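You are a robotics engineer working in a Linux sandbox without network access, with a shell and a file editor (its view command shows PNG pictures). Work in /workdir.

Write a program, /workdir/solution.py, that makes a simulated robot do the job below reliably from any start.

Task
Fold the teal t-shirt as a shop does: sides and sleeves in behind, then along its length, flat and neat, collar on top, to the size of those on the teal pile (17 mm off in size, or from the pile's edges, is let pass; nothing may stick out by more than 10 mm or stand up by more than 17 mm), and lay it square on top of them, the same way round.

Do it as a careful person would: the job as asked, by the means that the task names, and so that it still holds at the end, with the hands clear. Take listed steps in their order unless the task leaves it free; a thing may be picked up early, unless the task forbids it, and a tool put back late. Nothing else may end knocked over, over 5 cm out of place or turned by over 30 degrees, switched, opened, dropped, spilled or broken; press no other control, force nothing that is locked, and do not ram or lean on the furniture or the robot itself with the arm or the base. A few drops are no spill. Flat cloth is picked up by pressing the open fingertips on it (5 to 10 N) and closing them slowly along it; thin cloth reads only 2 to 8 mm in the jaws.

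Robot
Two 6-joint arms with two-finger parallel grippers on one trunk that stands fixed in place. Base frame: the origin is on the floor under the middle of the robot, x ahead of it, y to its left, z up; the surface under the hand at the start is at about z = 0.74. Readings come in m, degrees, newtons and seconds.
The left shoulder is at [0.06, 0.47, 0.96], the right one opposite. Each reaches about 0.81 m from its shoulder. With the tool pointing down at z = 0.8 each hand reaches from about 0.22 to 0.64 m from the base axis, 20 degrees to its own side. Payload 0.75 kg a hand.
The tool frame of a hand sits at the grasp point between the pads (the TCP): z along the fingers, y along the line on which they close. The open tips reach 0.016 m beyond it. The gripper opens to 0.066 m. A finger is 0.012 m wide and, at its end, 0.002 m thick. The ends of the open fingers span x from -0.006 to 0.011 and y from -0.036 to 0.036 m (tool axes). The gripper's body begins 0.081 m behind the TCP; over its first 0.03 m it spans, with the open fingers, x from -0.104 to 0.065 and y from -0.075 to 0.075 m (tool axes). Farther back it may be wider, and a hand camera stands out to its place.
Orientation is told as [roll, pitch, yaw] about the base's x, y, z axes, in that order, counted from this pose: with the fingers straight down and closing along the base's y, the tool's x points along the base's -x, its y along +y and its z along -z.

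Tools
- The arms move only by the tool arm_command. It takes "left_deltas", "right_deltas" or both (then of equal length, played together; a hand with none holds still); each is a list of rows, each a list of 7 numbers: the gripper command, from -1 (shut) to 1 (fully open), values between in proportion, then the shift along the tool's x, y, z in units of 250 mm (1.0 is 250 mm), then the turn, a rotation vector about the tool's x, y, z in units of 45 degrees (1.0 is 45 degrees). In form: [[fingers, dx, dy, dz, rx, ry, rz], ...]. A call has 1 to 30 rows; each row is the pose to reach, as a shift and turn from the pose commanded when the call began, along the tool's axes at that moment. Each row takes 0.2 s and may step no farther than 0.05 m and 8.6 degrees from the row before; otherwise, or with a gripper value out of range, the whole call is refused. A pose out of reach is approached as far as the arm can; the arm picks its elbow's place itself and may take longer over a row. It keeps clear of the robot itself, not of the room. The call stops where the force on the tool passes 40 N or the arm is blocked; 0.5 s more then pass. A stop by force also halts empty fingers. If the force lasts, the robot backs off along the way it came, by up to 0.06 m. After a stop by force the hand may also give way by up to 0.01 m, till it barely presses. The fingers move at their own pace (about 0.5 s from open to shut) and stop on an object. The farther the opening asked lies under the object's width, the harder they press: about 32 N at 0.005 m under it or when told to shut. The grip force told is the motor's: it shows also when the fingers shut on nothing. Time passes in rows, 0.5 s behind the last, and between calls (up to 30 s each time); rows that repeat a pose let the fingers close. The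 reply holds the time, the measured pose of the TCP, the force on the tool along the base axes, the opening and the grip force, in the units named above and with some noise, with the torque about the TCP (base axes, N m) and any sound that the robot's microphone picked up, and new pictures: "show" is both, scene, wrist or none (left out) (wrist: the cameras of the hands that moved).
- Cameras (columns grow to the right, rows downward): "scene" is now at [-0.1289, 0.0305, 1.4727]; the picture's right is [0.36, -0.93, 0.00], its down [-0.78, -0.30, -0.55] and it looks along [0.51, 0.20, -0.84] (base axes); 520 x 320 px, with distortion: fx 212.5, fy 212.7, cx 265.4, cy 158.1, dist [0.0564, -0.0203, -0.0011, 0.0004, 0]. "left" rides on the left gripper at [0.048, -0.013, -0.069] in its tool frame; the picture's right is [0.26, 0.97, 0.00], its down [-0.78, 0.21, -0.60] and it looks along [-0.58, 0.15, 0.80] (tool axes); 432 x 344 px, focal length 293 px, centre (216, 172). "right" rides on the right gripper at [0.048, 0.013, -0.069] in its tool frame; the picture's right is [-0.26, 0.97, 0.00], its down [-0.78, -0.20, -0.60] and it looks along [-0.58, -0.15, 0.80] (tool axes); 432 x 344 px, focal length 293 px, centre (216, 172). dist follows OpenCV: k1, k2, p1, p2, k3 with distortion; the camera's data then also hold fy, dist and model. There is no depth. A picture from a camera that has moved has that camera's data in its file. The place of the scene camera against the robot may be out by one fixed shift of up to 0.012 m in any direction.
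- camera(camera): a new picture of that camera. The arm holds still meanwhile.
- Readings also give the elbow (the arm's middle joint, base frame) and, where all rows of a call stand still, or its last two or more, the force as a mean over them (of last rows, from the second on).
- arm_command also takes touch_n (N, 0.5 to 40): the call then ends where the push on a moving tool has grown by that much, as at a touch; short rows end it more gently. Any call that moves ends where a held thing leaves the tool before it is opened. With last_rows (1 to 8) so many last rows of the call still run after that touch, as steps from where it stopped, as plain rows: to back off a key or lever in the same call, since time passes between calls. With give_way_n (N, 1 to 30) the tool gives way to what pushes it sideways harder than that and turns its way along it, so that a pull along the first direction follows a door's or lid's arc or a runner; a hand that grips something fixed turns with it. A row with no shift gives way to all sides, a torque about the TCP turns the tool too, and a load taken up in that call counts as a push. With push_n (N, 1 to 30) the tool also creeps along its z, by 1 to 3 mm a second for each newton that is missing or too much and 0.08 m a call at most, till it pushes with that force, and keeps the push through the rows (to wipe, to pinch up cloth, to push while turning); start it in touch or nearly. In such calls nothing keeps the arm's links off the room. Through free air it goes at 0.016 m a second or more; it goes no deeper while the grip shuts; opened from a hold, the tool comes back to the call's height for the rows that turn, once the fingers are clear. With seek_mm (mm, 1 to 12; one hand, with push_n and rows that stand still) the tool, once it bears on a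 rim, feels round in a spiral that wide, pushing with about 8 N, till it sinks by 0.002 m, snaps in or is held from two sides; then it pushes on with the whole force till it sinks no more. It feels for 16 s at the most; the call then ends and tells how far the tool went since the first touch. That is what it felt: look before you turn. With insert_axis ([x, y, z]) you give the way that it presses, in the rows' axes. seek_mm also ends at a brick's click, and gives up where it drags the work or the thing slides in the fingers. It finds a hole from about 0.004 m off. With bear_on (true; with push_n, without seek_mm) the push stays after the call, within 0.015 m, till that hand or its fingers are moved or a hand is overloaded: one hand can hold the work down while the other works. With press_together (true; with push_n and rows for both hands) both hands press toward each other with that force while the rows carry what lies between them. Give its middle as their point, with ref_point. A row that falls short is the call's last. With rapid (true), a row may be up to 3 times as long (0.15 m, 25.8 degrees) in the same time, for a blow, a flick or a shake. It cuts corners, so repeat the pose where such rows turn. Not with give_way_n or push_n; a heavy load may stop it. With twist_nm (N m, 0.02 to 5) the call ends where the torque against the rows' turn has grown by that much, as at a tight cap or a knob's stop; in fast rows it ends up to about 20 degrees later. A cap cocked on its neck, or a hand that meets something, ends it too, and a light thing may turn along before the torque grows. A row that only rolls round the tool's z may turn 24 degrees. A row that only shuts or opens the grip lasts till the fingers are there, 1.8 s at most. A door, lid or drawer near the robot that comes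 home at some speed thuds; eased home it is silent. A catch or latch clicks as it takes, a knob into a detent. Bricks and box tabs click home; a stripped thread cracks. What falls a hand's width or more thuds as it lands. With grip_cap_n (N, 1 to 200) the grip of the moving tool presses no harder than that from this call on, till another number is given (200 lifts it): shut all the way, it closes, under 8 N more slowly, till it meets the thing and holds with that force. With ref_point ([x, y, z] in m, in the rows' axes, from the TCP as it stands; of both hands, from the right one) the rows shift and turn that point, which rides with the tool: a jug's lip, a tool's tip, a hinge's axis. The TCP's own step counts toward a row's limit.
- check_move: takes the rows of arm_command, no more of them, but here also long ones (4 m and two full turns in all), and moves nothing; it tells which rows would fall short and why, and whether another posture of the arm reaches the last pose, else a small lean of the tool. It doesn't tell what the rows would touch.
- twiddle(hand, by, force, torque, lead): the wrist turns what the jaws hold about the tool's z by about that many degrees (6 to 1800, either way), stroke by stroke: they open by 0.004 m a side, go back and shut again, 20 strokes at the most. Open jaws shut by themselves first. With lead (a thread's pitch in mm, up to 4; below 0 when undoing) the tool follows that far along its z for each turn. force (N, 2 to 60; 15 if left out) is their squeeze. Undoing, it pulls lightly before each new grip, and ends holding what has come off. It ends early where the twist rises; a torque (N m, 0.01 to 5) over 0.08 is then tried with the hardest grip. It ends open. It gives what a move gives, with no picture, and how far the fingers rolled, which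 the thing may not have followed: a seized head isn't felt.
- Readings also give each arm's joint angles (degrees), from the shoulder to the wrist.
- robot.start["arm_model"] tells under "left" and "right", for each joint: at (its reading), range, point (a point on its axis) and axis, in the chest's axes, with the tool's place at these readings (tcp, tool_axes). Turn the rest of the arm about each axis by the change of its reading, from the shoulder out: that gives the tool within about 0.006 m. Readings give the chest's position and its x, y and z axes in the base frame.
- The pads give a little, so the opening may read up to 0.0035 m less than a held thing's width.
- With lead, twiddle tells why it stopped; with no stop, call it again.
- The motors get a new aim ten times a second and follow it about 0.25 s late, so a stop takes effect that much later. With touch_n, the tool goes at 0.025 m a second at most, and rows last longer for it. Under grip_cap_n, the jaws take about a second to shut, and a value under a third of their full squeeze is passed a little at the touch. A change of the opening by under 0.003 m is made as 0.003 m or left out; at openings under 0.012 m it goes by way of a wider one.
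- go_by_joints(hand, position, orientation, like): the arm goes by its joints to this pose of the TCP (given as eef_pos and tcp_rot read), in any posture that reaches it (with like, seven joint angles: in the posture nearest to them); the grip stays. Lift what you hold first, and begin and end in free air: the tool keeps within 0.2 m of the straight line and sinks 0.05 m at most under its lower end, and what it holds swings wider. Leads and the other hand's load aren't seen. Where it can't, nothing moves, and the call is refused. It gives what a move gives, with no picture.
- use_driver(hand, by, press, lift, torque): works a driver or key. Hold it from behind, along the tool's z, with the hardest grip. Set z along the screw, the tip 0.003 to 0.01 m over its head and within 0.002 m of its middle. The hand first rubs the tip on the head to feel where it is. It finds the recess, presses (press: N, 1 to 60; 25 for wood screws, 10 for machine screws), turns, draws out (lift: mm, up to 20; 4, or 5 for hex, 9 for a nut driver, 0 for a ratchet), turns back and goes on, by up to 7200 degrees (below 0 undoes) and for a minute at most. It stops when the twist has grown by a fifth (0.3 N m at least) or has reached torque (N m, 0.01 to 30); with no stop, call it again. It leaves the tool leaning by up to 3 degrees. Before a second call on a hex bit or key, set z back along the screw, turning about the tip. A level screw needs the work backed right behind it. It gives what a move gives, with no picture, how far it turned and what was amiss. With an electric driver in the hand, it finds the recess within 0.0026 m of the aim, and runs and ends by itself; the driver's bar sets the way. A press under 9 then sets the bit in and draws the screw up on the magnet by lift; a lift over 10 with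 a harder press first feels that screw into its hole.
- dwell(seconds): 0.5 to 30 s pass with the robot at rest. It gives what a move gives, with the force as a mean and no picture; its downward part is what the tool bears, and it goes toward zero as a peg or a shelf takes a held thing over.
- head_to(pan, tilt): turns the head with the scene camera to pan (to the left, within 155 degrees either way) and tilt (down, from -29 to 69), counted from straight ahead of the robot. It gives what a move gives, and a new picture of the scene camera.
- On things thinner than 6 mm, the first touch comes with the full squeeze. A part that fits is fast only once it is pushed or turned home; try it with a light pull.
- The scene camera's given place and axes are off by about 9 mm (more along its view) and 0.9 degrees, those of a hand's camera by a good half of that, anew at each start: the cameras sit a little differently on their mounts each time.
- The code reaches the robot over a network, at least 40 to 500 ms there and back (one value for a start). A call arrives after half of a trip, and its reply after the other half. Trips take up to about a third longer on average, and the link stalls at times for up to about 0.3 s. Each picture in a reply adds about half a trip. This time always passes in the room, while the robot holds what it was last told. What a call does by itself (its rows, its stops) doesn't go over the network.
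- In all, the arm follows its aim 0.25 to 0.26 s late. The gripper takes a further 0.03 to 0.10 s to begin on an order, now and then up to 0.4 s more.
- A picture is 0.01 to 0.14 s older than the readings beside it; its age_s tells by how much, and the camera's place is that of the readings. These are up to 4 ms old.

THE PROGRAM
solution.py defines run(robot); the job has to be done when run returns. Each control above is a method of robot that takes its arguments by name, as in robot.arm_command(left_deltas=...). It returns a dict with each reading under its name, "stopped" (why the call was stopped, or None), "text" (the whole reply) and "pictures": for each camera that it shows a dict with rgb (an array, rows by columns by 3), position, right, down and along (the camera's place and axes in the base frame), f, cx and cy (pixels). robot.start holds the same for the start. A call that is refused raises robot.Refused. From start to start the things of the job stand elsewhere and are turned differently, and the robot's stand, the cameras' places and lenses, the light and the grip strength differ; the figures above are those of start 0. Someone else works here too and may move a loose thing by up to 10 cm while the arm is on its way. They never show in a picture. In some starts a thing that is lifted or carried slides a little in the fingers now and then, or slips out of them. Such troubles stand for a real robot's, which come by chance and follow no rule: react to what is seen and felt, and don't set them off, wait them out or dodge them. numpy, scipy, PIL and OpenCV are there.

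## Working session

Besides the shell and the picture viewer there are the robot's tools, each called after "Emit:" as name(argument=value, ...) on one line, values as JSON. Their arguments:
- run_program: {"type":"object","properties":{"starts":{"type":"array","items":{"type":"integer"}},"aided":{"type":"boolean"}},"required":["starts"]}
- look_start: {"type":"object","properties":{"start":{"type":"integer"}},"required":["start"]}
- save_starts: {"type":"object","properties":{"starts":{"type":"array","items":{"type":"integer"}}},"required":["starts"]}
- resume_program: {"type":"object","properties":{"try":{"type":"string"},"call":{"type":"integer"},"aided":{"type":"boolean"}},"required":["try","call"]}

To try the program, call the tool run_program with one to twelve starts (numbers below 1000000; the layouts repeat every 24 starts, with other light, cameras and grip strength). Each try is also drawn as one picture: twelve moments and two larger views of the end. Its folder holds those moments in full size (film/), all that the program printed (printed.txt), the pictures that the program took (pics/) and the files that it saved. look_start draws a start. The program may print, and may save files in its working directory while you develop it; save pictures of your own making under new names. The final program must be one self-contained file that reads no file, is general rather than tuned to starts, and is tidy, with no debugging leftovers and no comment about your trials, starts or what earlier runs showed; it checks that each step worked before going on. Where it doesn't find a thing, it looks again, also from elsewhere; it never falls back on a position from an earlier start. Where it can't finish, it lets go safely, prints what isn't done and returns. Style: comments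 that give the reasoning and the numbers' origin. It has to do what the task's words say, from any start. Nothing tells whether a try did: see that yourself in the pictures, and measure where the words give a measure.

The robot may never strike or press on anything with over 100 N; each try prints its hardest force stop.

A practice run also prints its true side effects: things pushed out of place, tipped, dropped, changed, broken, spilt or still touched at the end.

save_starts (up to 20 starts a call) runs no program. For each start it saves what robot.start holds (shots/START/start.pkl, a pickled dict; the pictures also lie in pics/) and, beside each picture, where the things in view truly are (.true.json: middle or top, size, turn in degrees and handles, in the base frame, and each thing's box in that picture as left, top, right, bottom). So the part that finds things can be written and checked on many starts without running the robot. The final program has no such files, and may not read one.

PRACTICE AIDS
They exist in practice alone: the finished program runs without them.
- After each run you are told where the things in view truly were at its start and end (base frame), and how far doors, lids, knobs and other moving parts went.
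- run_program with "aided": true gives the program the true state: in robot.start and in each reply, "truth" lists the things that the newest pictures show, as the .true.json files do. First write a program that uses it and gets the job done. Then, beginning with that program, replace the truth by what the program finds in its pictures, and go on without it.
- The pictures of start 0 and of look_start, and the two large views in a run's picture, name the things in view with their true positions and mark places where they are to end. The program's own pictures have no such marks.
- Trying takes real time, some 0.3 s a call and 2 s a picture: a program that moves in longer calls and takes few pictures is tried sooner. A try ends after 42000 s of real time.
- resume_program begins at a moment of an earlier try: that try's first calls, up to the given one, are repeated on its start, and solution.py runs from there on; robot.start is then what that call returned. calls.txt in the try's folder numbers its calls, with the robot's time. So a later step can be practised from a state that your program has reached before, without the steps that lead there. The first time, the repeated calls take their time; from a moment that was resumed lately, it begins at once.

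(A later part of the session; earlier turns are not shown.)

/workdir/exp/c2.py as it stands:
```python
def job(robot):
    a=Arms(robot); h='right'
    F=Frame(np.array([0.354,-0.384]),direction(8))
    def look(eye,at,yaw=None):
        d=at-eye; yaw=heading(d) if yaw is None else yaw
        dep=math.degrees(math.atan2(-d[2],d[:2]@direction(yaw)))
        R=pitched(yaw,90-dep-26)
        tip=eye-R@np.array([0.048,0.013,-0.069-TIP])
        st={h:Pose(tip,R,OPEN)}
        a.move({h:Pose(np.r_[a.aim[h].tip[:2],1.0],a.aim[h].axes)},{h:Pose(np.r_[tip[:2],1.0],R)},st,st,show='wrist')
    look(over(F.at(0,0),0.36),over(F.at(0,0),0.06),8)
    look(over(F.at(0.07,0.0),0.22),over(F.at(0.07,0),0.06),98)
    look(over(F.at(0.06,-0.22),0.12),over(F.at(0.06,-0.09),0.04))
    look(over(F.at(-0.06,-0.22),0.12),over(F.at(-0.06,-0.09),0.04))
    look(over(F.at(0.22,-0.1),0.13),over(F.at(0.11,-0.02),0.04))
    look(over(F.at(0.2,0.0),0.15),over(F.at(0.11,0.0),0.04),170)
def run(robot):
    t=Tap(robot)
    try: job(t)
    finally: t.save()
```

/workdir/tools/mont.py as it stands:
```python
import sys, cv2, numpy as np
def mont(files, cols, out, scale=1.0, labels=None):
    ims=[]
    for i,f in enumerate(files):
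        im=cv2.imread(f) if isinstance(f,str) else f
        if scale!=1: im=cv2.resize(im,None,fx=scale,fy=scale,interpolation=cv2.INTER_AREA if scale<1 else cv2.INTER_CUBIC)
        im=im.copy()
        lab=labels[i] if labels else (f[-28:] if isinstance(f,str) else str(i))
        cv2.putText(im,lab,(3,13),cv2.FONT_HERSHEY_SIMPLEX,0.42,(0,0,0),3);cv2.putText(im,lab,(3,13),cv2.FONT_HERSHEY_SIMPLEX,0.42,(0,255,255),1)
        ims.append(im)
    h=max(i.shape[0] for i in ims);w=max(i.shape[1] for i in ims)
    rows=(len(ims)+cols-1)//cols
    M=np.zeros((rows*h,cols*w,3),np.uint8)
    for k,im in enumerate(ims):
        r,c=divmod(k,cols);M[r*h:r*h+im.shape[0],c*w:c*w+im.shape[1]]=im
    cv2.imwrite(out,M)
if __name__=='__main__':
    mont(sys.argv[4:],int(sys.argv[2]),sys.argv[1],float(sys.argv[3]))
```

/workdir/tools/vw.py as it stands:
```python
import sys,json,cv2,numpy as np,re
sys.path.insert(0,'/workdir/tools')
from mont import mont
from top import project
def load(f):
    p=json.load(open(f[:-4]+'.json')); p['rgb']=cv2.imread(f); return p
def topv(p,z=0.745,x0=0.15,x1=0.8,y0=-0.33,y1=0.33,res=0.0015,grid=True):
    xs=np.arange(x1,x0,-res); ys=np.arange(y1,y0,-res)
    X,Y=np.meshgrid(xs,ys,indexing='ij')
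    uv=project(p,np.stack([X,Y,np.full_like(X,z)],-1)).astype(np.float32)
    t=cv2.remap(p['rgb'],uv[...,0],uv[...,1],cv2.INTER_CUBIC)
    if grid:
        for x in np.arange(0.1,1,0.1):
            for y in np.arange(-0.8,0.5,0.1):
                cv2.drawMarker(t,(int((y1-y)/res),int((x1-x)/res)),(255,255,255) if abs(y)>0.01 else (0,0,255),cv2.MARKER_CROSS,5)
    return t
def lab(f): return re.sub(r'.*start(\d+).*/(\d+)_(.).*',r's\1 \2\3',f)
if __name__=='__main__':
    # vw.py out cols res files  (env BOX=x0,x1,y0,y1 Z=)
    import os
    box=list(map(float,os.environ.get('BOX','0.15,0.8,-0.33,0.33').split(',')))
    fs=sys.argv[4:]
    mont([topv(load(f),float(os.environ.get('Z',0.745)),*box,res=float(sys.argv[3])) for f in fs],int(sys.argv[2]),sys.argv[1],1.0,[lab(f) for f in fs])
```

View /tmp/a.png

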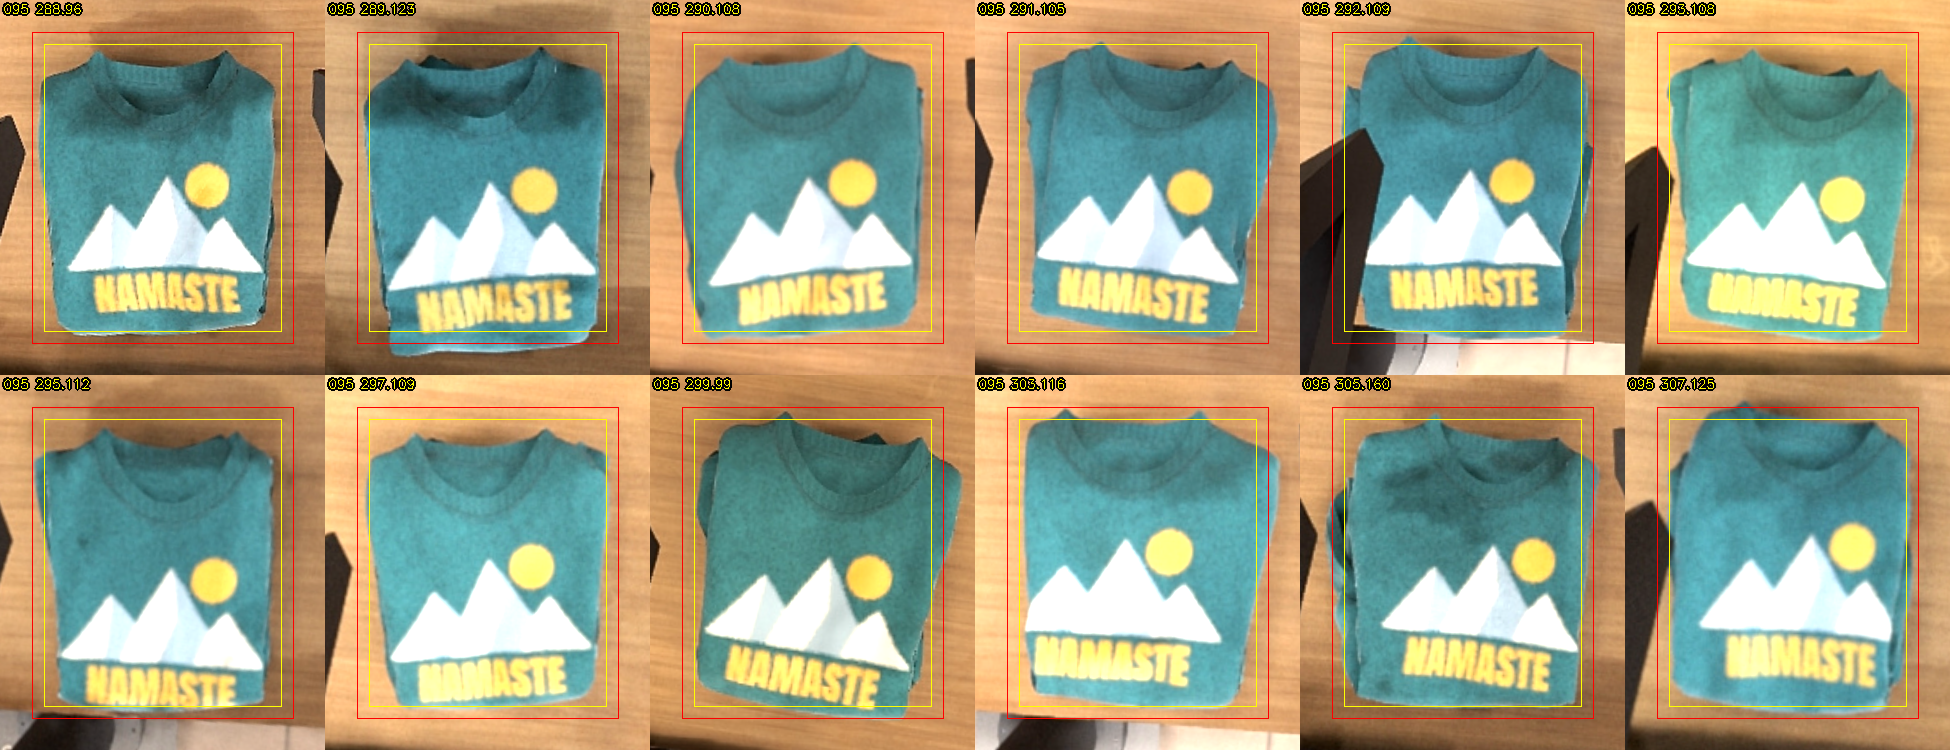

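```bash
cd /workdir && python3 tools/c2.py 088 089; for s in 290 305 292 299 288; do echo == $s; grep "REP\|TELL laid" runs/095_start$s/log.txt; done; python3 tools/c3.py 095 | head -14
```

```text
088_start242 pk 223x179 near [88, 28] > [41, 19] far [106, -88] > [90, -84] hem [[-3, 7], [9, -29]] > [[20, 40], [26, -38]] neck [103, 26] [[-119, 66], [-104, -85], [102, -83], [78, 108]] 30
088_start243 pk 225x181 near [95, 37] > [68, 39] far [94, -65] > [92, -50] hem [[-13, 5], [-9, -14]] > [[-2, 58], [36, -74]] neck [100, 0] [[-98, 89], [-110, -82], [83, -99], [97, 91]] 32
088_start245 pk 238x180 near [87, 59] > [66, 72] far [81, -57] > [66, -34] hem [[10, 13], [-7, -9]] > [[1, 70], [13, -75]] neck [104, -20] [[-100, 80], [-103, -85], [97, -98], [94, 95]] 32
088_start248 pk 228x187 near [83, 62] > [59, 59] far [83, -64] > [70, -62] hem [[-20, 37], [-5, 2]] > [[19, 58], [26, -36]] neck [96, -5] [[-106, 71], [-109, -78], [87, -95], [80, 105]] 33
088_start249 pk 226x175 near [78, 62] > [59, 69] far [88, -68] > [82, -52] hem [[-11, 18], [16, -29]] > [[-5, 58], [13, -32]] neck [106, -16] [[-94, 85], [-107, -77], [95, -87], [103, 80]] 30
088_start251 pk 223x192 near [58, 48] > [45, 52] far [66, -63] > [47, -39] hem [[-14, 35], [20, -73]] > [[-11, 69], [25, -22]] neck [97, -12] [[-104, 72], [-109, -77], [91, -98], [96, 101]] 33
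088_start253 pk 224x181 near [85, 37] > [41, 11] far [86, -60] > [78, -64] hem [[-5, 8], [11, -19]] > [[10, 55], [12, -101]] neck [103, 20] [[-111, 77], [-101, -85], [102, -90], [85, 107]] 32
088_start255 pk 231x181 near [73, 40] > [15, -42] far [92, -75] > [62, -59] hem [[-21, 8], [-19, -22]] > [[-10, 41], [3, -109]] neck [108, 27] [[-99, 90], [-89, -79], [86, -120], [108, 107]] 30
088_start257 pk 214x198 near [76, -2] > [60, 18] far [68, -63] > [69, -16] hem [[20, 6], [60, -86]] > [[36, 144], [92, -22]] neck [122, -39] [[-115, -76], [118, -95], [93, 110], [-90, 73]] 35
089_start264 pk 222x169 near [90, 62] > [73, 59] far [85, -66] > [81, -60] hem [[-3, 10], [0, 0]] > [[15, 15], [23, -37]] neck [97, -1] [[-111, -71], [90, -88], [100, 77], [-109, 79]] 31
089_start265 pk 216x166 near [119, 30] > [108, 26] far [94, -67] > [81, -61] hem [[-5, -2], [-3, -12]] > [[23, 29], [15, -55]] neck [93, 8] [[-120, 67], [-104, -91], [105, -47], [72, 96]] 36
089_start268 pk 226x179 near [109, 33] > [82, 44] far [98, -76] > [96, -66] hem [[-6, 15], [12, -33]] > [[26, 84], [27, -56]] neck [112, -4] [[-101, 76], [-101, -95], [109, -86], [105, 76]] 30
089_start270 pk 222x176 near [82, 74] > [59, 75] far [94, -59] > [79, -41] hem [[7, 38], [3, -5]] > [[22, 79], [23, -21]] neck [102, -23] [[-110, -80], [85, -100], [104, 70], [-96, 80]] 35
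089_start271 pk 229x181 near [75, 77] > [16, 1] far [64, -43] > [64, -28] hem [[22, 37], [6, 12]] > [[28, 44], [57, -80]] neck [113, -17] [[-92, 84], [-94, -84], [96, -115], [113, 73]] 30
089_start276 pk 222x165 near [82, 53] > [60, 53] far [82, -79] > [73, -73] hem [[-11, 4], [-4, -8]] > [[4, 21], [20, -20]] neck [93, 13] [[-105, -73], [92, -64], [97, 91], [-107, 79]] 34
089_start278 pk 221x172 near [112, 11] > [89, 6] far [88, -82] > [83, -84] hem [[3, -15], [7, -20]] > [[28, 9], [38, -32]] neck [99, 17] [[-111, 71], [-101, -92], [76, -87], [91, 92]] 35
089_start279 pk 217x170 near [82, 55] > [38, 35] far [88, -66] > [88, -62] hem [[-10, 11], [-3, -17]] > [[25, 35], [30, -76]] neck [113, -3] [[-101, 78], [-98, -78], [95, -109], [108, 76]] 31
089_start280 pk 222x174 near [92, 53] > [71, 37] far [92, -65] > [78, -65] hem [[-3, 18], [-6, -4]] > [[5, 54], [30, -49]] neck [107, 9] [[-108, 66], [-97, -84], [100, -87], [91, 95]] 31
089_start281 pk 224x180 near [103, 32] > [91, 29] far [88, -84] > [87, -74] hem [[16, 29], [19, -28]] > [[28, 43], [43, -45]] neck [109, 10] [[-110, 85], [-107, -85], [100, -79], [97, 90]] 30
089_start282 pk 227x178 near [99, 58] > [70, 56] far [74, -52] > [80, -49] hem [[2, 20], [-5, 5]] > [[20, 37], [18, -50]] neck [104, -5] [[-107, 74], [-102, -88], [97, -93], [87, 93]] 28
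089_start283 pk 224x170 near [82, 50] > [65, 33] far [95, -52] > [95, -60] hem [[6, 25], [22, -25]] > [[50, 43], [45, -63]] neck [104, 13] [[-112, 78], [-100, -77], [105, -67], [98, 91]] 36
== 290
REP h0 [-183   32   -2] h1 [-176    1   -3] c0 [-87  52  -2] c1 [-74 -48   5] neck [-184   14   -5] tilt 7 span 145 head -16.2
REP h0 [ -15   95 -187] h1 [ -21  -24 -191] c0 [   5   56 -118] c1 [-10 -48 -83] neck [   7   11 -198] tilt 10 span 151 head -16.1
REP h0 [   3   86 -193] h1 [ -12  -40 -196] c0 [   9   53 -121] c1 [ -7 -45 -93] neck [  11    8 -195] tilt 0 span 148 head 4.2
REP h0 [   8   81 -197] h1 [  -3  -51 -194] c0 [   6   44 -129] c1 [  0 -49 -93] neck [  20   -4 -196] tilt -8 span 147 head 4.1
REP h0 [   5  100 -185] h1 [  10  -41 -170] c0 [  -3   53 -130] c1 [  -4  -33 -100] neck [  17   18 -194] tilt 9 span 152 head 3.6
REP h0 [  40   95 -172] h1 [  48  -39 -132] c0 [  30   46 -124] c1 [ -8 -37 -97] neck [  65   10 -182] tilt 2 span 149 head 2.3
REP h0 [  95   95 -120] h1 [ 90 -46 -81] c0 [ 80  42 -78] c1 [ 24 -41 -68] neck [ 116    0 -134] tilt -19 span 153 head 4.5
REP h0 [139 101 -83] h1 [123 -43 -45] c0 [111  47 -41] c1 [ 62 -38 -41] neck [164   5 -83] tilt -4 span 150 head 2.9
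REP h0 [157  98 -59] h1 [134 -40 -13] c0 [118  52  -5] c1 [ 78 -35  -9] neck [184  11 -26] tilt -4 span 150 head 5.8
TELL laid [0.382, -0.179, 0.792] -87.0 [[-108, 89, 30], [-96, -80, 10], [99, -77, 4], [85, 99, 2]] 0.846
== 305
REP h0 [-173   11    6] h1 [-168  -12   -3] c0 [-68  29  -2] c1 [-108  -65   10] neck [-181  -17   -5] tilt 1 span 142 head -20.0
REP h0 [ -21  100 -183] h1 [ -29  -18 -184] c0 [ 11  41 -89] c1 [ -18  -52 -128] neck [   5   -1 -199] tilt 14 span 141 head -17.7
REP h0 [   4  101 -191] h1 [ -14  -37 -187] c0 [ 14  38 -96] c1 [  -9  -39 -142] neck [  19  -11 -195] tilt -1 span 140 head 9.3
REP h0 [   9   96 -193] h1 [  -9  -45 -185] c0 [  18   32 -102] c1 [  -7  -42 -140] neck [  26  -17 -194] tilt -5 span 143 head 8.0
REP h0 [  -6  109 -187] h1 [  14  -43 -167] c0 [  17   38 -114] c1 [  -9  -32 -141] neck [  24   -5 -193] tilt 6 span 149 head 5.7
REP h0 [  21  105 -179] h1 [  54  -45 -130] c0 [  40   37 -111] c1 [  22  -30 -116] neck [  64  -11 -182] tilt 0 span 148 head 6.1
REP h0 [  63   92 -143] h1 [103 -48 -78] c0 [ 89  34 -65] c1 [ 69 -34 -68] neck [ 116  -22 -133] tilt -19 span 150 head 6.9
REP h0 [ 118  101 -115] h1 [133 -49 -47] c0 [110  35 -34] c1 [ 98 -34 -41] neck [159 -23 -87] tilt -5 span 150 head 5.6
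REP h0 [146 102 -85] h1 [155 -58 -10] c0 [115  31   2] c1 [117 -35  -8] neck [185 -26 -25] tilt -1 span 149 head 6.2
TELL laid [0.369, -0.19, 0.792] -87.0 [[-99, 84, 23], [-97, -86, 27], [93, -98, 15], [107, 91, 11]] 0.842
== 292
REP h0 [-181   22   -7] h1 [-155  -21   -7] c0 [-87  53  -7] c1 [-94 -73   5] neck [-181    4  -10] tilt 2 span 122 head -12.5
REP h0 [ -35   72 -198] h1 [ -23  -32 -174] c0 [   7   47 -112] c1 [ -23  -76 -109] neck [   7   -7 -205] tilt -3 span 129 head -11.5
REP h0 [ -20   64 -198] h1 [ -17  -42 -177] c0 [  13   42 -112] c1 [  -9  -77 -117] neck [  15   -3 -199] tilt -7 span 127 head 4.8
REP h0 [ -19   73 -192] h1 [ -16  -34 -181] c0 [  20   47 -118] c1 [  -8  -66 -123] neck [  24   10 -196] tilt 3 span 121 head 3.5
REP h0 [  -3   71 -178] h1 [  -1  -38 -170] c0 [  19   48 -131] c1 [  -6  -67 -122] neck [  21   10 -198] tilt 2 span 134 head -0.0
REP h0 [  43   72 -138] h1 [  38  -39 -127] c0 [  54   43 -123] c1 [   8  -60 -102] neck [  67   -3 -182] tilt -6 span 128 head 2.5
REP h0 [  92   78 -103] h1 [ 84 -40 -92] c0 [ 98  47 -87] c1 [ 41 -59 -77] neck [ 116    3 -144] tilt 3 span 126 head 0.8
REP h0 [131  94 -50] h1 [124 -51 -37] c0 [128  47 -30] c1 [ 73 -63 -36] neck [159   0 -76] tilt -20 span 132 head 3.1
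REP h0 [145 105 -20] h1 [139 -44  -5] c0 [128  55  -4] c1 [ 88 -56 -12] neck [183   8 -24] tilt -4 span 128 head 1.0
TELL laid [0.368, -0.191, 0.792] -87.0 [[-101, 71, 25], [-97, -83, 21], [101, -88, 5], [105, 84, 4]] 0.843
== 299
REP h0 [-192   20   -3] h1 [-184  -35   -3] c0 [-102   59    1] c1 [-84 -62  10] neck [-173  -12   -3] tilt -1 span 122 head -25.4
REP h0 [  -7   24 -203] h1 [ -20  -51 -182] c0 [  11   50 -118] c1 [ -11  -63 -106] neck [  25  -28 -188] tilt -11 span 120 head -22.7
REP h0 [  -8   37 -209] h1 [ -20  -66 -194] c0 [  10   54 -126] c1 [  -6  -59 -125] neck [  18  -23 -196] tilt -2 span 124 head 12.2
REP h0 [  -8   30 -206] h1 [ -19  -71 -192] c0 [  14   49 -127] c1 [  -5  -62 -124] neck [  18  -30 -195] tilt -8 span 124 head 9.9
REP h0 [  10   41 -166] h1 [   3  -67 -169] c0 [  20   50 -132] c1 [   5  -45 -130] neck [  27   -7 -195] tilt 10 span 131 head 7.8
REP h0 [  56   40 -130] h1 [  46  -69 -136] c0 [  66   39 -117] c1 [  42  -47 -113] neck [  74  -19 -176] tilt -3 span 127 head 8.6
REP h0 [105  39 -78] h1 [ 98 -69 -86] c0 [109  38 -62] c1 [ 86 -46 -65] neck [ 130  -21 -117] tilt -16 span 129 head 7.2
REP h0 [142  32 -39] h1 [139 -83 -57] c0 [119  32 -26] c1 [ 94 -55 -43] neck [158 -30 -65] tilt -5 span 129 head 9.9
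REP h0 [154  37   7] h1 [168 -84 -17] c0 [127  39   6] c1 [112 -53 -19] neck [180 -22 -19] tilt 2 span 128 head 7.2
TELL laid [0.377, -0.193, 0.792] -83.0 [[-94, 84, 16], [-108, -72, 25], [81, -102, 9], [107, 67, 27]] 0.846
== 288
REP h0 [-168   21   -1] h1 [-164  -21   -2] c0 [-81  46   6] c1 [-85 -58   9] neck [-170  -14   -4] tilt -5 span 122 head -25.7
REP h0 [ -21   47 -175] h1 [ -16  -21 -181] c0 [   5   55 -101] c1 [  -2  -45 -119] neck [  14    6 -193] tilt 3 span 123 head -21.8
REP h0 [ -10   43 -183] h1 [  -3  -40 -183] c0 [  10   47 -114] c1 [   3  -44 -121] neck [  23   -8 -192] tilt -7 span 126 head 5.2
REP h0 [  -5   42 -184] h1 [  -5  -41 -185] c0 [  11   47 -117] c1 [   2  -43 -122] neck [  25   -7 -193] tilt -5 span 125 head 2.3
REP h0 [   8   51 -170] h1 [  15  -35 -169] c0 [   8   49 -119] c1 [   1  -38 -120] neck [  21    5 -192] tilt 4 span 130 head 0.1
REP h0 [  49   54 -129] h1 [  53  -37 -128] c0 [  45   43 -108] c1 [  19  -38 -104] neck [  65   -7 -178] tilt -9 span 129 head 0.9
REP h0 [ 98  54 -93] h1 [ 99 -38 -92] c0 [ 88  45 -72] c1 [ 58 -39 -73] neck [ 113   -4 -140] tilt -2 span 127 head 1.1
REP h0 [137  51 -50] h1 [130 -42 -42] c0 [114  44 -29] c1 [ 86 -40 -33] neck [164  -7 -75] tilt -13 span 129 head 1.6
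REP h0 [159  49 -21] h1 [140 -40  -5] c0 [116  46   5] c1 [102 -42  -8] neck [180  -5 -24] tilt -6 span 129 head 1.8
TELL laid [0.374, -0.194, 0.792] -91.0 [[-101, 80, 19], [-103, -75, 26], [98, -72, 4], [86, 106, 8]] 0.843
095_start288 delta=-6 dcorner=-2 npre=-23 n0=-14 n1=-5 endturn=3 endlat=4 endalong=-80 pileerr_a=0 pileerr_c=0 goff=-3 gin=-18 gin2=10 crease_turn=4 crease_lat=-3 crease_al=-102 collar_lat=13 neck_al=100 ln=219
095_start289 delta=1 dcorner=3 npre=4 n0=7 n1=16 endturn=1 endlat=-0 endalong=-79 pileerr_a=-0 pileerr_c=-3 goff=0 gin=-20 gin2=9 crease_turn=5 crease_lat=-8 crease_al=-118 collar_lat=4 neck_al=92 ln=228
095_start290 delta=-1 dcorner=1 npre=2 n0=14 n1=11 endturn=3 endlat=3 endalong=-81 pileerr_a=-1 pileerr_c=0 goff=-5 gin=-5 gin2=6 crease_turn=8 crease_lat=-2 crease_al=-110 collar_lat=10 neck_al=102 ln=220
095_start291 delta=-3 dcorner=-1 npre=3 n0=1 n1=-18 endturn=2 endlat=0 endalong=-79 pileerr_a=-0 pileerr_c=-1 goff=-3 gin=-13 gin2=7 crease_turn=-4 crease_lat=2 crease_al=-104 collar_lat=-6 neck_al=101 ln=224
095_start292 delta=2 dcorner=2 npre=5 n0=4 n1=8 endturn=-2 endlat=2 endalong=-75 pileerr_a=4 pileerr_c=-2 goff=1 gin=-21 gin2=6 crease_turn=0 crease_lat=-6 crease_al=-106 collar_lat=-3 neck_al=108 ln=231
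095_start293 delta=-3 dcorner=-1 npre=-11 n0=-9 n1=-21 endturn=2 endlat=2 endalong=-78 pileerr_a=2 pileerr_c=-3 goff=1 gin=-12 gin2=7 crease_turn=-6 crease_lat=0 crease_al=-108 collar_lat=-0 neck_al=98 ln=217
095_start295 delta=-3 dcorner=0 npre=-16 n0=-3 n1=-2 endturn=-0 endlat=-1 endalong=-78 pileerr_a=2 pileerr_c=-0 goff=-12 gin=-13 gin2=7 crease_turn=1 crease_lat=-1 crease_al=-105 collar_lat=11 neck_al=94 ln=233
095_start297 delta=-4 dcorner=-1 npre=-8 n0=3 n1=10 endturn=1 endlat=-2 endalong=-79 pileerr_a=1 pileerr_c=-2 goff=-10 gin=-14 gin2=6 crease_turn=6 crease_lat=-8 crease_al=-104 collar_lat=4 neck_al=101 ln=226
095_start299 delta=-3 dcorner=0 npre=-13 n0=-12 n1=-22 endturn=0 endlat=4 endalong=-80 pileerr_a=0 pileerr_c=0 goff=-2 gin=-5 gin2=5 crease_turn=-6 crease_lat=6 crease_al=-106 collar_lat=-22 neck_al=100 ln=222
095_start303 delta=4 dcorner=3 npre=32 n0=35 n1=16 endturn=-1 endlat=1 endalong=-82 pileerr_a=-1 pileerr_c=-3 goff=2 gin=-5 gin2=4 crease_turn=-3 crease_lat=4 crease_al=-102 collar_lat=-8 neck_al=111 ln=223
095_start305 delta=-7 dcorner=-3 npre=-21 n0=-17 n1=-26 endturn=3 endlat=0 endalong=-76 pileerr_a=4 pileerr_c=-1 goff=-9 gin=-9 gin2=5 crease_turn=-0 crease_lat=-3 crease_al=-104 collar_lat=-14 neck_al=110 ln=215
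095_start307 delta=-2 dcorner=-1 npre=3 n0=3 n1=-7 endturn=1 endlat=2 endalong=-78 pileerr_a=2 pileerr_c=-2 goff=3 gin=-17 gin2=7 crease_turn=-1 crease_lat=-1 crease_al=-104 collar_lat=-8 neck_al=111 ln=224
{'delta': (np.float64(-2.3), np.float64(3.1)), 'dcorner': (np.float64(-0.1), np.float64(1.9)), 'npre': (np.float64(-3.6), np.float64(14.4)), 'n0': (np.float64(1.0), np.float64(13.7)), 'n1': (np.float64(-3.3), np.float64(14.8)), 'endturn': (np.float64(1.0), np.float64(1.5)), 'endlat': (np.float64(1.3), np.float64(1.7)), 'endalong': (np.float64(-78.8), np.float64(1.7)), 'pileerr_a': (np.float64(1.0), np.float64(1.6)), 'pileerr_c': (np.float64(-1.5), np.float64(1.2)), 'goff': (np.float64(-2.9), np.float64(4.9)), 'gin': (np.float64(-12.6), np.float64(5.5)), 'gin2': (np.float64(6.6), np.float64(1.7)), 'crease_turn': (np.float64(0.3), np.float64(4.5)), 'crease_lat': (np.float64(-1.5), np.float64(4.2)), 'crease_al': (np.float64(-106.1), np.float64(4.0)), 'collar_lat': (np.float64(-1.5), np.float64(10.1)), 'neck_al': (np.float64(102.3), np.float64(6.3)), 'ln': (np.float64(223.5), np.float64(5.2))}
n1-n0 sd 9.8 -> 9.7 {'1': '-5.31±3.49', 'delta': '-0.42±0.91'}
```

```bash
cd /workdir && for v in 88 89; do grep -n "^NEAR_FOLD\|^STRIP\|^HEM_SHORT\|^LAY" src_old$v/c_job.py; awk '/def turn_onto_pile/,/def pat/' src_old$v/c_job.py; done; cat tools/c2.py; cat tools/pics.py
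```

```text
9:NEAR_FOLD = 0.093, 0.082        # from the shirt's middle
10:STRIP = 0.165, 0.14             # from the near fold to the far one
11:HEM_SHORT = 0.016               # the hem ends this far short of the collar's tips
14:LAY = 0.033, 0.003, 1.5
    def turn_onto_pile(self):
        """Takes the folded shirt by both ends of its crease, lets it hang and lays it face up on the pile."""
        shirt, length = self.packet(STAGE.along)

        def holding(frame, along, half, height, lean=0):
            yaw = heading(frame.along)
            return {h: reaching(h, over(frame.at(along, half * SIDE[h]), height),
                                leaned(pitched(yaw + (90 - lean / 2) * SIDE[h], -14), -frame.along, lean))
                    for h in HANDS}
        self.pinch({h: Corner(shirt.at(length / 2 - 0.008, 0.09 * SIDE[h]), unit(SIDE[h] * shirt.across + shirt.along),
                              -0.008 * shirt.along - 0.02 * SIDE[h] * shirt.across, shirt.along,
                              heading(shirt.along) + 90 * SIDE[h], pitch=-14, roll=4, opening=0.045, height=0.015,
                              shape='rounded') for h in HANDS},
                   hover=0.075, via=[holding(shirt, 0.1, 0.1, 0.2)])
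        left, right = (self.arms.tip(hand)[:2] for hand in HANDS)
        start, half = Frame((left + right) / 2, -left_of(unit(left - right))), np.linalg.norm(left - right) / 2
        # How far the grips seem off the shirt's middle is partly the camera's error: make up for 60 % of it.
        goal = self.pile.moved(-PILE_LENGTH / 2, 0.6 * shirt.of(start.origin)[1]).moved(*LAY)

        def at(along, height, lean=0):
            return holding(goal, along, half + 0.002, PILE_HEIGHT + height, lean)
        # The collar end touches down at the pile's far end, and the rest is lowered toward the robot.
        self.carry(holding(start, 0, half, 0.08), holding(start, 0.01, half + 0.002, 0.3), at(0.225, 0.255),
                   at(0.21, 0.21, 4), at(0.16, 0.15, 8), at(0.06, 0.08, 12), step=0.045, show='both')
        self.carry(self.against_trail(at(0, 0.024, 15)), step=0.025, show='both')
        self.let_go(left=-0.02 * goal.along, right=-0.02 * goal.along)

    def pat(self):
9:NEAR_FOLD = 0.09, 0.082         # from the shirt's middle
10:STRIP = 0.157, 0.14             # from the near fold to the far one
11:HEM_SHORT = 0.016               # the hem ends this far short of the collar's tips
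14:LAY = 0.033, 0.003, 1.5
    def turn_onto_pile(self):
        """Takes the folded shirt by both ends of its crease, lets it hang and lays it face up on the pile."""
        shirt, length = self.packet(STAGE.along)

        def holding(frame, along, half, height, lean=0):
            yaw = heading(frame.along)
            return {h: reaching(h, over(frame.at(along, half * SIDE[h]), height),
                                leaned(pitched(yaw + (90 - lean / 2) * SIDE[h], -14), -frame.along, lean))
                    for h in HANDS}
        self.pinch({h: Corner(shirt.at(length / 2 - 0.008, 0.09 * SIDE[h]), unit(SIDE[h] * shirt.across + shirt.along),
                              -0.008 * shirt.along - 0.02 * SIDE[h] * shirt.across, shirt.along,
                              heading(shirt.along) + 90 * SIDE[h], pitch=-14, roll=4, opening=0.045, height=0.015,
                              shape='rounded') for h in HANDS},
                   hover=0.075, via=[holding(shirt, 0.1, 0.1, 0.2)])
        left, right = (self.arms.tip(hand)[:2] for hand in HANDS)
        start, half = Frame((left + right) / 2, -left_of(unit(left - right))), np.linalg.norm(left - right) / 2
        # How far the grips seem off the shirt's middle is partly the camera's error: make up for 60 % of it.
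        goal = self.pile.moved(-PILE_LENGTH / 2, 0.6 * shirt.of(start.origin)[1]).moved(*LAY)

        def at(along, height, lean=0):
            return holding(goal, along, half + 0.002, PILE_HEIGHT + height, lean)
        # The collar end touches down at the pile's far end, and the rest is lowered toward the robot.
        self.carry(holding(start, 0, half, 0.08), holding(start, 0.01, half + 0.002, 0.3), at(0.225, 0.255),
                   at(0.21, 0.21, 4), at(0.16, 0.15, 8), at(0.06, 0.08, 12), step=0.045, show='both')
        self.carry(self.against_trail(at(0, 0.024, 15)), step=0.025, show='both')
        self.let_go(left=-0.02 * goal.along, right=-0.02 * goal.along)

    def pat(self):
import glob,re,sys,ast,numpy as np
exec(open('tools/core.py').read())
mm=lambda v:np.round(1000*np.asarray(v)).astype(int).tolist()
def parse(d):
    L=open(d+'/log.txt').read().split('\n'); calls=[]
    for l in L:
        m=re.match(r'\[(\d+)\] (\S+) ',l)
        if m: calls.append(dict(i=int(m.group(1)),tag=m.group(2),notes=[]))
        elif not calls: continue
        elif l.startswith('     shirt'):
            m=re.match(r'\s+shirt (\[\[.*\]\]) (\[.*\]) (\S+)',l); calls[-1].update(oc=np.array(ast.literal_eval(m.group(1))),neck=np.array(ast.literal_eval(m.group(2))),top=float(m.group(3)))
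        elif re.match(r'\s+(left|right) tip',l):
            n=re.match(r'\s+(\w+) tip (\[.*?\]) (\[.*?\]) err (\[.*?\]) F (\[.*?\]) gap (\S+)',l); calls[-1][n.group(1)]=[np.array(ast.literal_eval(x)) for x in n.groups()[1:]]
        else: calls[-1]['notes'].append(l)
    return calls
def last(C,p): 
    k=[c for c in C if re.search(p,c['tag']) and 'oc' in c]; return k[-1] if k else None
def note(C,p): return [n for c in C for n in c['notes'] if re.search(p,n)]
if __name__=='__main__':
 for run in sys.argv[1:]:
  for d in sorted(glob.glob(f'/workdir/runs/{run}_start*')):
    try: C=parse(d)
    except FileNotFoundError: continue
    t=note(C,'TELL patted')
    if not t: continue
    m=re.match(r'TELL \w+ (\[.*?\]) (\S+) (\[\[.*\]\]) (\S+)',t[-1]); pc,yaw,cs,top=[ast.literal_eval(x) for x in m.groups()]
    P=Frame(np.array(pc[:2]),direction(yaw+90))
    st=last(C,r'(^|\.)stage\.'); rect=[n for n in st['notes'] if 'rectangle' in n][0]; h,ln,w=map(float,re.search(r',(\S+?)\) (\S+) (\S+)$',re.sub(r'F\([^,]*,','',rect)).groups())
    S=Frame(st['neck'][:2],direction(h)); q=S.of(st['oc'])   # along to crease; across left
    ni=2+np.argmax(q[2:,1]); fi=5-ni   # near cuff (from right side) lies to the left
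    la=last(C,r'\.pat'); r=(P.of(la['oc'])-P.of(la['neck']))*(-1,1)
    g=[c for c in C if 'turn_onto_pile.pinch!' in c['tag']][-1]
    print(d[-12:],f'pk {1000*ln:.0f}x{1000*w:.0f}','near',mm(q[ni]),'>',mm(r[ni]),'far',mm(q[fi]),'>',mm(r[fi]),'hem',mm(q[:2]),'>',mm(r[:2]),'neck',mm(P.of(la['neck'])),[c[:2] for c in cs],round(1000*(top-0.802)))
# pics.py out cols scale run cam tagregex[:k] [starts]   -> montage of pictures in log.pkl; cam 'top' = rectified scene
import sys,pickle,re,glob,os,cv2,numpy as np
sys.path.insert(0,'/workdir/tools')
from mont import mont
from vw import topv
def load_log(path):
    L = pickle.load(open(path, 'rb'))
    for _, r, _ in L:
        for p in (r.get('pictures') or {}).values():
            if np.ndim(p['rgb']) < 3: p['rgb'] = cv2.imdecode(p['rgb'], cv2.IMREAD_COLOR)
    return L
out,cols,scale,run=sys.argv[1],int(sys.argv[2]),float(sys.argv[3]),sys.argv[4]
specs=sys.argv[5].split(',')
ds=sorted(glob.glob(f'/workdir/runs/{run}_start*'),key=lambda d:int(d.split('start')[-1]))
if len(sys.argv)>6: ds=[f'/workdir/runs/{run}_start{s}' for s in sys.argv[6].split(',')]
box=list(map(float,os.environ.get('BOX','0.18,0.72,-0.29,0.29').split(',')))
crop=os.environ.get('CROP')
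ims=[];labs=[]
for d in ds:
    try: L=load_log(d+'/log.pkl')
    except Exception as e: continue
    v=open(d+'/log.txt').readline().split()[1:2]
    for sp in specs:
        cam,tag,*k=sp.split(':')
        c={'top':'scene','s':'scene','l':'left','r':'right','tl':'left','tr':'right'}[cam]
        hits=[(t,r['pictures'][c]) for t,r,_ in L if re.search(tag,t) and c in (r.get('pictures') or {})]
        if k:
            try: hits=[hits[int(k[0])]]
            except IndexError: hits=[]
        if not hits and len(specs)>1 and ims: ims.append(np.zeros_like(ims[-1])); labs.append('')
        for t,p in hits:
            p=dict(p); p['rgb']=np.ascontiguousarray(p['rgb'][...,::-1])
            if cam[0]=='t': im=topv(p,float(os.environ.get('Z',0.745)),*box,res=0.002/scale)
            else:
                im=p['rgb']
                if crop: x0,y0,x1,y1=map(int,crop.split(',')); im=im[y0:y1,x0:x1]
                im=cv2.resize(im,None,fx=scale,fy=scale,interpolation=cv2.INTER_AREA if scale<1 else cv2.INTER_CUBIC)
            ims.append(im); labs.append(f"s{d.split('start')[-1]} v{''.join(v)} {t}")
mont(ims,cols,out,1.0,labs)
```

```bash
cd /workdir && grep -n "^\[" runs/095_start290/log.txt | sed -n 75,112p; ls exp | tr '\n' ' '
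```

```text
304:[75] fetch_pile.slide.press.stand_back both t=224.2 real=1762  
310:[76] lay_on_pile.from_above.look_down right t=229.3 real=1765  
313:[77] lay_on_pile.from_above.look_down right t=230.4 real=1766  
316:[78] lay_on_pile.from_above.look_down right t=231.3 real=1767  
319:[79] lay_on_pile.from_above.stand_back right t=236.3 real=1770  
322:[80] lay_on_pile.from_above.stand_back right t=237.2 real=1771  
327:[81] lay_on_pile.attempt.turn_onto_pile.pinch both t=241.9 real=1775  
333:[82] lay_on_pile.attempt.turn_onto_pile.pinch both t=243.2 real=1783  
337:[83] lay_on_pile.attempt.turn_onto_pile.pinch both t=244.1 real=1806  
341:[84] lay_on_pile.attempt.turn_onto_pile.pinch! both t=251.5 real=2036 stopped in row 7 (left hand): the held thing left the tool; the commanded pose is now the measured one 
346:[85] lay_on_pile.attempt.turn_onto_pile.carry both t=254.1 real=2113  
351:[86] lay_on_pile.attempt.turn_onto_pile.carry both t=257.8 real=2198  
356:[87] lay_on_pile.attempt.turn_onto_pile.carry both t=259.3 real=2225  
361:[88] lay_on_pile.attempt.turn_onto_pile.carry both t=260.9 real=2255  
366:[89] lay_on_pile.attempt.turn_onto_pile.carry both t=262.4 real=2285  
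371:[90] lay_on_pile.attempt.turn_onto_pile.carry both t=264.2 real=2333  
376:[91] lay_on_pile.attempt.turn_onto_pile.carry both t=265.9 real=2381  
381:[92] lay_on_pile.attempt.turn_onto_pile.carry both t=267.5 real=2426  
386:[93] lay_on_pile.attempt.turn_onto_pile.let_go.stand_back both t=272.6 real=2469  
391:[94] lay_on_pile.pat right t=275.2 real=2471  
394:[95] lay_on_pile.pat right t=277.4 real=2472  
397:[96] lay_on_pile.pat right t=279.5 real=2483  
400:[97] lay_on_pile.pat right t=281.6 real=2506  
403:[98] lay_on_pile.pat right t=283.9 real=2526  
406:[99] lay_on_pile.pat right t=286.0 real=2561  
409:[100] lay_on_pile.pat right t=288.1 real=2592  
412:[101] lay_on_pile.pat right t=290.2 real=2619  
415:[102] lay_on_pile.pat right t=292.5 real=2638  
418:[103] lay_on_pile.pat right t=294.7 real=2659  
421:[104] lay_on_pile.pat right t=297.0 real=2679  
424:[105] lay_on_pile.pat.stand_back right t=299.1 real=2681  
429:[106] lay_on_pile.from_above.look_down right t=304.1 real=2684  
432:[107] lay_on_pile.from_above.look_down right t=305.2 real=2684  
435:[108] lay_on_pile.from_above.look_down right t=306.1 real=2685  
438:[109] lay_on_pile.from_above.stand_back right t=311.1 real=2688  
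441:[110] lay_on_pile.from_above.stand_back right t=312.0 real=2689  
445:[111] return_pile.push_pile right t=316.6 real=2693  
448:[112] return_pile.push_pile.glide! right t=323.3 real=2808  
c1.py c2.py e1.py e2.py e3.py e4.py e5.py e6.py e7.py e8.py e9.py f1.py f2.py f3.py f4.py g1.py g2.py h1.py h2.py h3.py h4.py k1.py k2.py k3.py lib0.py lib1.py lib2.py m1.py n1.py n2.py n3.py n4.py n5.py p1.py p2.py p3.py p4.py p5.py p6.py p7.py p8.py params.txt q1.py q2.py q3.py q4.py q5.py r1.py r2.py s1.py t1.py t2.py t3.py u1.py v1.py w1.py 
```

```bash
cd /workdir && sed -n 327,392p runs/095_start290/log.txt | grep -v "shirt \[" | cut -c1-220; grep -c "held thing left" runs/095*/log.txt; python3 tools/pics.py /tmp/a.png 6 0.72 095 'r:stage.*look_down|^look_down:-1,l:turn_onto_pile.pinch!:-1,r:turn_onto_pile.pinch!:-1,l:turn_onto_pile.carry:0,r:turn_onto_pile.carry:0,l:turn_onto_pile.carry:3' 290,305,292,288,295
```

```text
[81] lay_on_pile.attempt.turn_onto_pile.pinch both t=241.9 real=1775  
     left tip [0.4672, 0.1293, 0.8193] [5.5, 27.7, 77.1] err [-7, -6, -3] F [0.1, 0.0, 0.3] gap 0.0659  
     right tip [0.4525, -0.0097, 0.8221] [-3.5, 11.3, -107.2] err [15, -10, 0] F [0.2, -0.2, 1.0] gap 0.0656  
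  > corner_close_up left [0.4865, 0.153] -> [0.4932 0.1509]
  > corner_close_up right [0.4404, -0.021] -> [ 0.4476 -0.0339]
[82] lay_on_pile.attempt.turn_onto_pile.pinch both t=243.2 real=1783  
     left tip [0.476, 0.1368, 0.761] [6.6, 27.6, 77.5] err [-12, -6, -5] F [-3.1, 0.0, 1.1] gap 0.0445  
     right tip [0.4463, -0.0166, 0.7625] [-3.4, 11.6, -107.0] err [14, -11, -1] F [1.3, 0.9, 0.6] gap 0.0451  
[83] lay_on_pile.attempt.turn_onto_pile.pinch both t=244.1 real=1806  
     left tip [0.4801, 0.1346, 0.7522] [6.5, 27.7, 77.3] err [-12, -8, -4] F [-3.7, 1.2, 3.6] gap 0.0448  
     right tip [0.4447, -0.0173, 0.7469] [-3.6, 11.2, -107.2] err [13, -13, -5] F [-1.7, -1.6, 1.6] gap 0.0451  
[84] lay_on_pile.attempt.turn_onto_pile.pinch! both t=251.5 real=2036 stopped in row 7 (left hand): the held thing left the tool; the commanded pose is now the measured one 
     left tip [0.4854, 0.1304, 0.7509] [5.2, 28.3, 77.3] err [-7, -12, -5] F [0.5, -0.5, 4.4] gap 0.009  
     right tip [0.4449, -0.0089, 0.7441] [-3.7, 12.2, -107.0] err [13, -5, -8] F [-0.3, -1.4, 5.0] gap 0.0093  
REP h0 [-183   32   -2] h1 [-176    1   -3] c0 [-87  52  -2] c1 [-74 -48   5] neck [-184   14   -5] tilt 7 span 145 head -16.2
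[85] lay_on_pile.attempt.turn_onto_pile.carry both t=254.1 real=2113  
     left tip [0.4843, 0.1316, 1.0489] [0.1, 28.1, 73.7] err [-2, -1, -1] F [-3.3, 1.1, -0.9] gap 0.0067  
     right tip [0.4425, -0.0128, 1.0388] [5.0, 21.6, -104.2] err [-2, -2, -11] F [0.3, -0.4, -1.3] gap 0.0051  
REP h0 [ -15   95 -187] h1 [ -21  -24 -191] c0 [   5   56 -118] c1 [-10 -48 -83] neck [   7   11 -198] tilt 10 span 151 head -16.1
[86] lay_on_pile.attempt.turn_onto_pile.carry both t=257.8 real=2198  
     left tip [0.4908, -0.0939, 1.0418] [-38.0, 34.2, 66.5] err [-4, 2, -5] F [-2.6, 3.2, -1.1] gap 0.0061  
     right tip [0.5016, -0.2415, 1.0415] [17.5, 9.3, -74.4] err [-2, 3, -5] F [2.7, 2.2, 0.4] gap 0.0048  
REP h0 [   3   86 -193] h1 [ -12  -40 -196] c0 [   9   53 -121] c1 [ -7 -45 -93] neck [  11    8 -195] tilt 0 span 148 head 4.2
[87] lay_on_pile.attempt.turn_onto_pile.carry both t=259.3 real=2225  
     left tip [0.497, -0.0981, 1.0093] [-36.4, 33.2, 67.5] err [-6, -1, -2] F [-3.1, 3.5, -1.9] gap 0.0061  
     right tip [0.5074, -0.2448, 1.0178] [18.9, 9.3, -73.7] err [-3, 2, 6] F [-0.2, 0.5, 0.8] gap 0.0048  
REP h0 [   8   81 -197] h1 [  -3  -51 -194] c0 [   6   44 -129] c1 [  0 -49 -93] neck [  20   -4 -196] tilt -8 span 147 head 4.1
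[88] lay_on_pile.attempt.turn_onto_pile.carry both t=260.9 real=2255  
     left tip [0.4782, -0.0956, 0.9776] [-28.0, 29.5, 72.1] err [-1, 0, -2] F [-2.6, 2.9, -1.2] gap 0.0061  
     right tip [0.4878, -0.2471, 0.9683] [17.4, 9.2, -74.2] err [1, 0, -3] F [1.7, 1.6, 0.2] gap 0.0048  
REP h0 [   5  100 -185] h1 [  10  -41 -170] c0 [  -3   53 -130] c1 [  -4  -33 -100] neck [  17   18 -194] tilt 9 span 152 head 3.6
[89] lay_on_pile.attempt.turn_onto_pile.carry both t=262.4 real=2285  
     left tip [0.4369, -0.0998, 0.9406] [-20.8, 25.3, 75.4] err [1, 0, 2] F [0.9, -1.1, 0.3] gap 0.0061  
     right tip [0.4429, -0.2491, 0.9384] [17.0, 9.3, -74.4] err [0, -1, -2] F [1.4, 1.4, 0.5] gap 0.0048  
REP h0 [  40   95 -172] h1 [  48  -39 -132] c0 [  30   46 -124] c1 [ -8 -37 -97] neck [  65   10 -182] tilt 2 span 149 head 2.3
[90] lay_on_pile.attempt.turn_onto_pile.carry both t=264.2 real=2333  
     left tip [0.3833, -0.1005, 0.8796] [-17.2, 23.1, 77.5] err [0, 2, -15] F [2.3, -4.9, 0.0] gap 0.0061  
     right tip [0.3951, -0.2514, 0.8987] [16.7, 9.6, -75.1] err [1, -1, 0] F [2.0, 1.4, -0.2] gap 0.0051  
REP h0 [  95   95 -120] h1 [ 90 -46 -81] c0 [ 80  42 -78] c1 [ 24 -41 -68] neck [ 116    0 -134] tilt -19 span 153 head 4.5
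[91] lay_on_pile.attempt.turn_onto_pile.carry both t=265.9 real=2381  
     left tip [0.3376, -0.1047, 0.8588] [-17.1, 23.0, 78.0] err [3, 3, -17] F [2.6, -5.6, -0.9] gap 0.0061  
     right tip [0.3452, -0.2547, 0.863] [15.8, 9.9, -75.6] err [2, -1, 1] F [1.5, 1.7, -0.4] gap 0.0051  
REP h0 [139 101 -83] h1 [123 -43 -45] c0 [111  47 -41] c1 [ 62 -38 -41] neck [164   5 -83] tilt -4 span 150 head 2.9
[92] lay_on_pile.attempt.turn_onto_pile.carry both t=267.5 real=2426  
     left tip [0.2935, -0.1055, 0.828] [-16.5, 23.4, 78.7] err [1, 5, -13] F [1.2, -3.5, -1.4] gap 0.0061  
     right tip [0.3085, -0.2549, 0.8324] [16.5, 10.4, -75.8] err [6, 1, 7] F [0.6, -0.5, 0.9] gap 0.0051  
REP h0 [157  98 -59] h1 [134 -40 -13] c0 [118  52  -5] c1 [ 78 -35  -9] neck [184  11 -26] tilt -4 span 150 head 5.8
[93] lay_on_pile.attempt.turn_onto_pile.let_go.stand_back both t=272.6 real=2469  
     left tip [0.2969, 0.4515, 1.1161] [-1.1, -24.9, -19.3] err [-3, 1, -4] F [0.3, -1.2, -0.5] gap 0.0656  
     right tip [0.2953, -0.4525, 1.1137] [1.4, -25.4, 19.3] err [-5, -2, -6] F [-1.2, -0.6, -1.6] gap 0.0659  
TELL laid [0.382, -0.179, 0.792] -87.0 [[-108, 89, 30], [-96, -80, 10], [99, -77, 4], [85, 99, 2]] 0.846
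[94] lay_on_pile.pat right t=275.2 real=2471  
     right tip [0.4698, -0.1575, 0.9059] [0.1, -0.2, 3.6] err [-5, -6, 4] F [-2.0, -1.8, -0.4] gap 0.0659  
runs/095_start288/log.txt:0
runs/095_start289/log.txt:1
runs/095_start290/log.txt:1
runs/095_start291/log.txt:1
runs/095_start292/log.txt:0
runs/095_start293/log.txt:0
runs/095_start295/log.txt:0
runs/095_start297/log.txt:0
runs/095_start299/log.txt:0
runs/095_start303/log.txt:0
runs/095_start305/log.txt:0
runs/095_start307/log.txt:0
```

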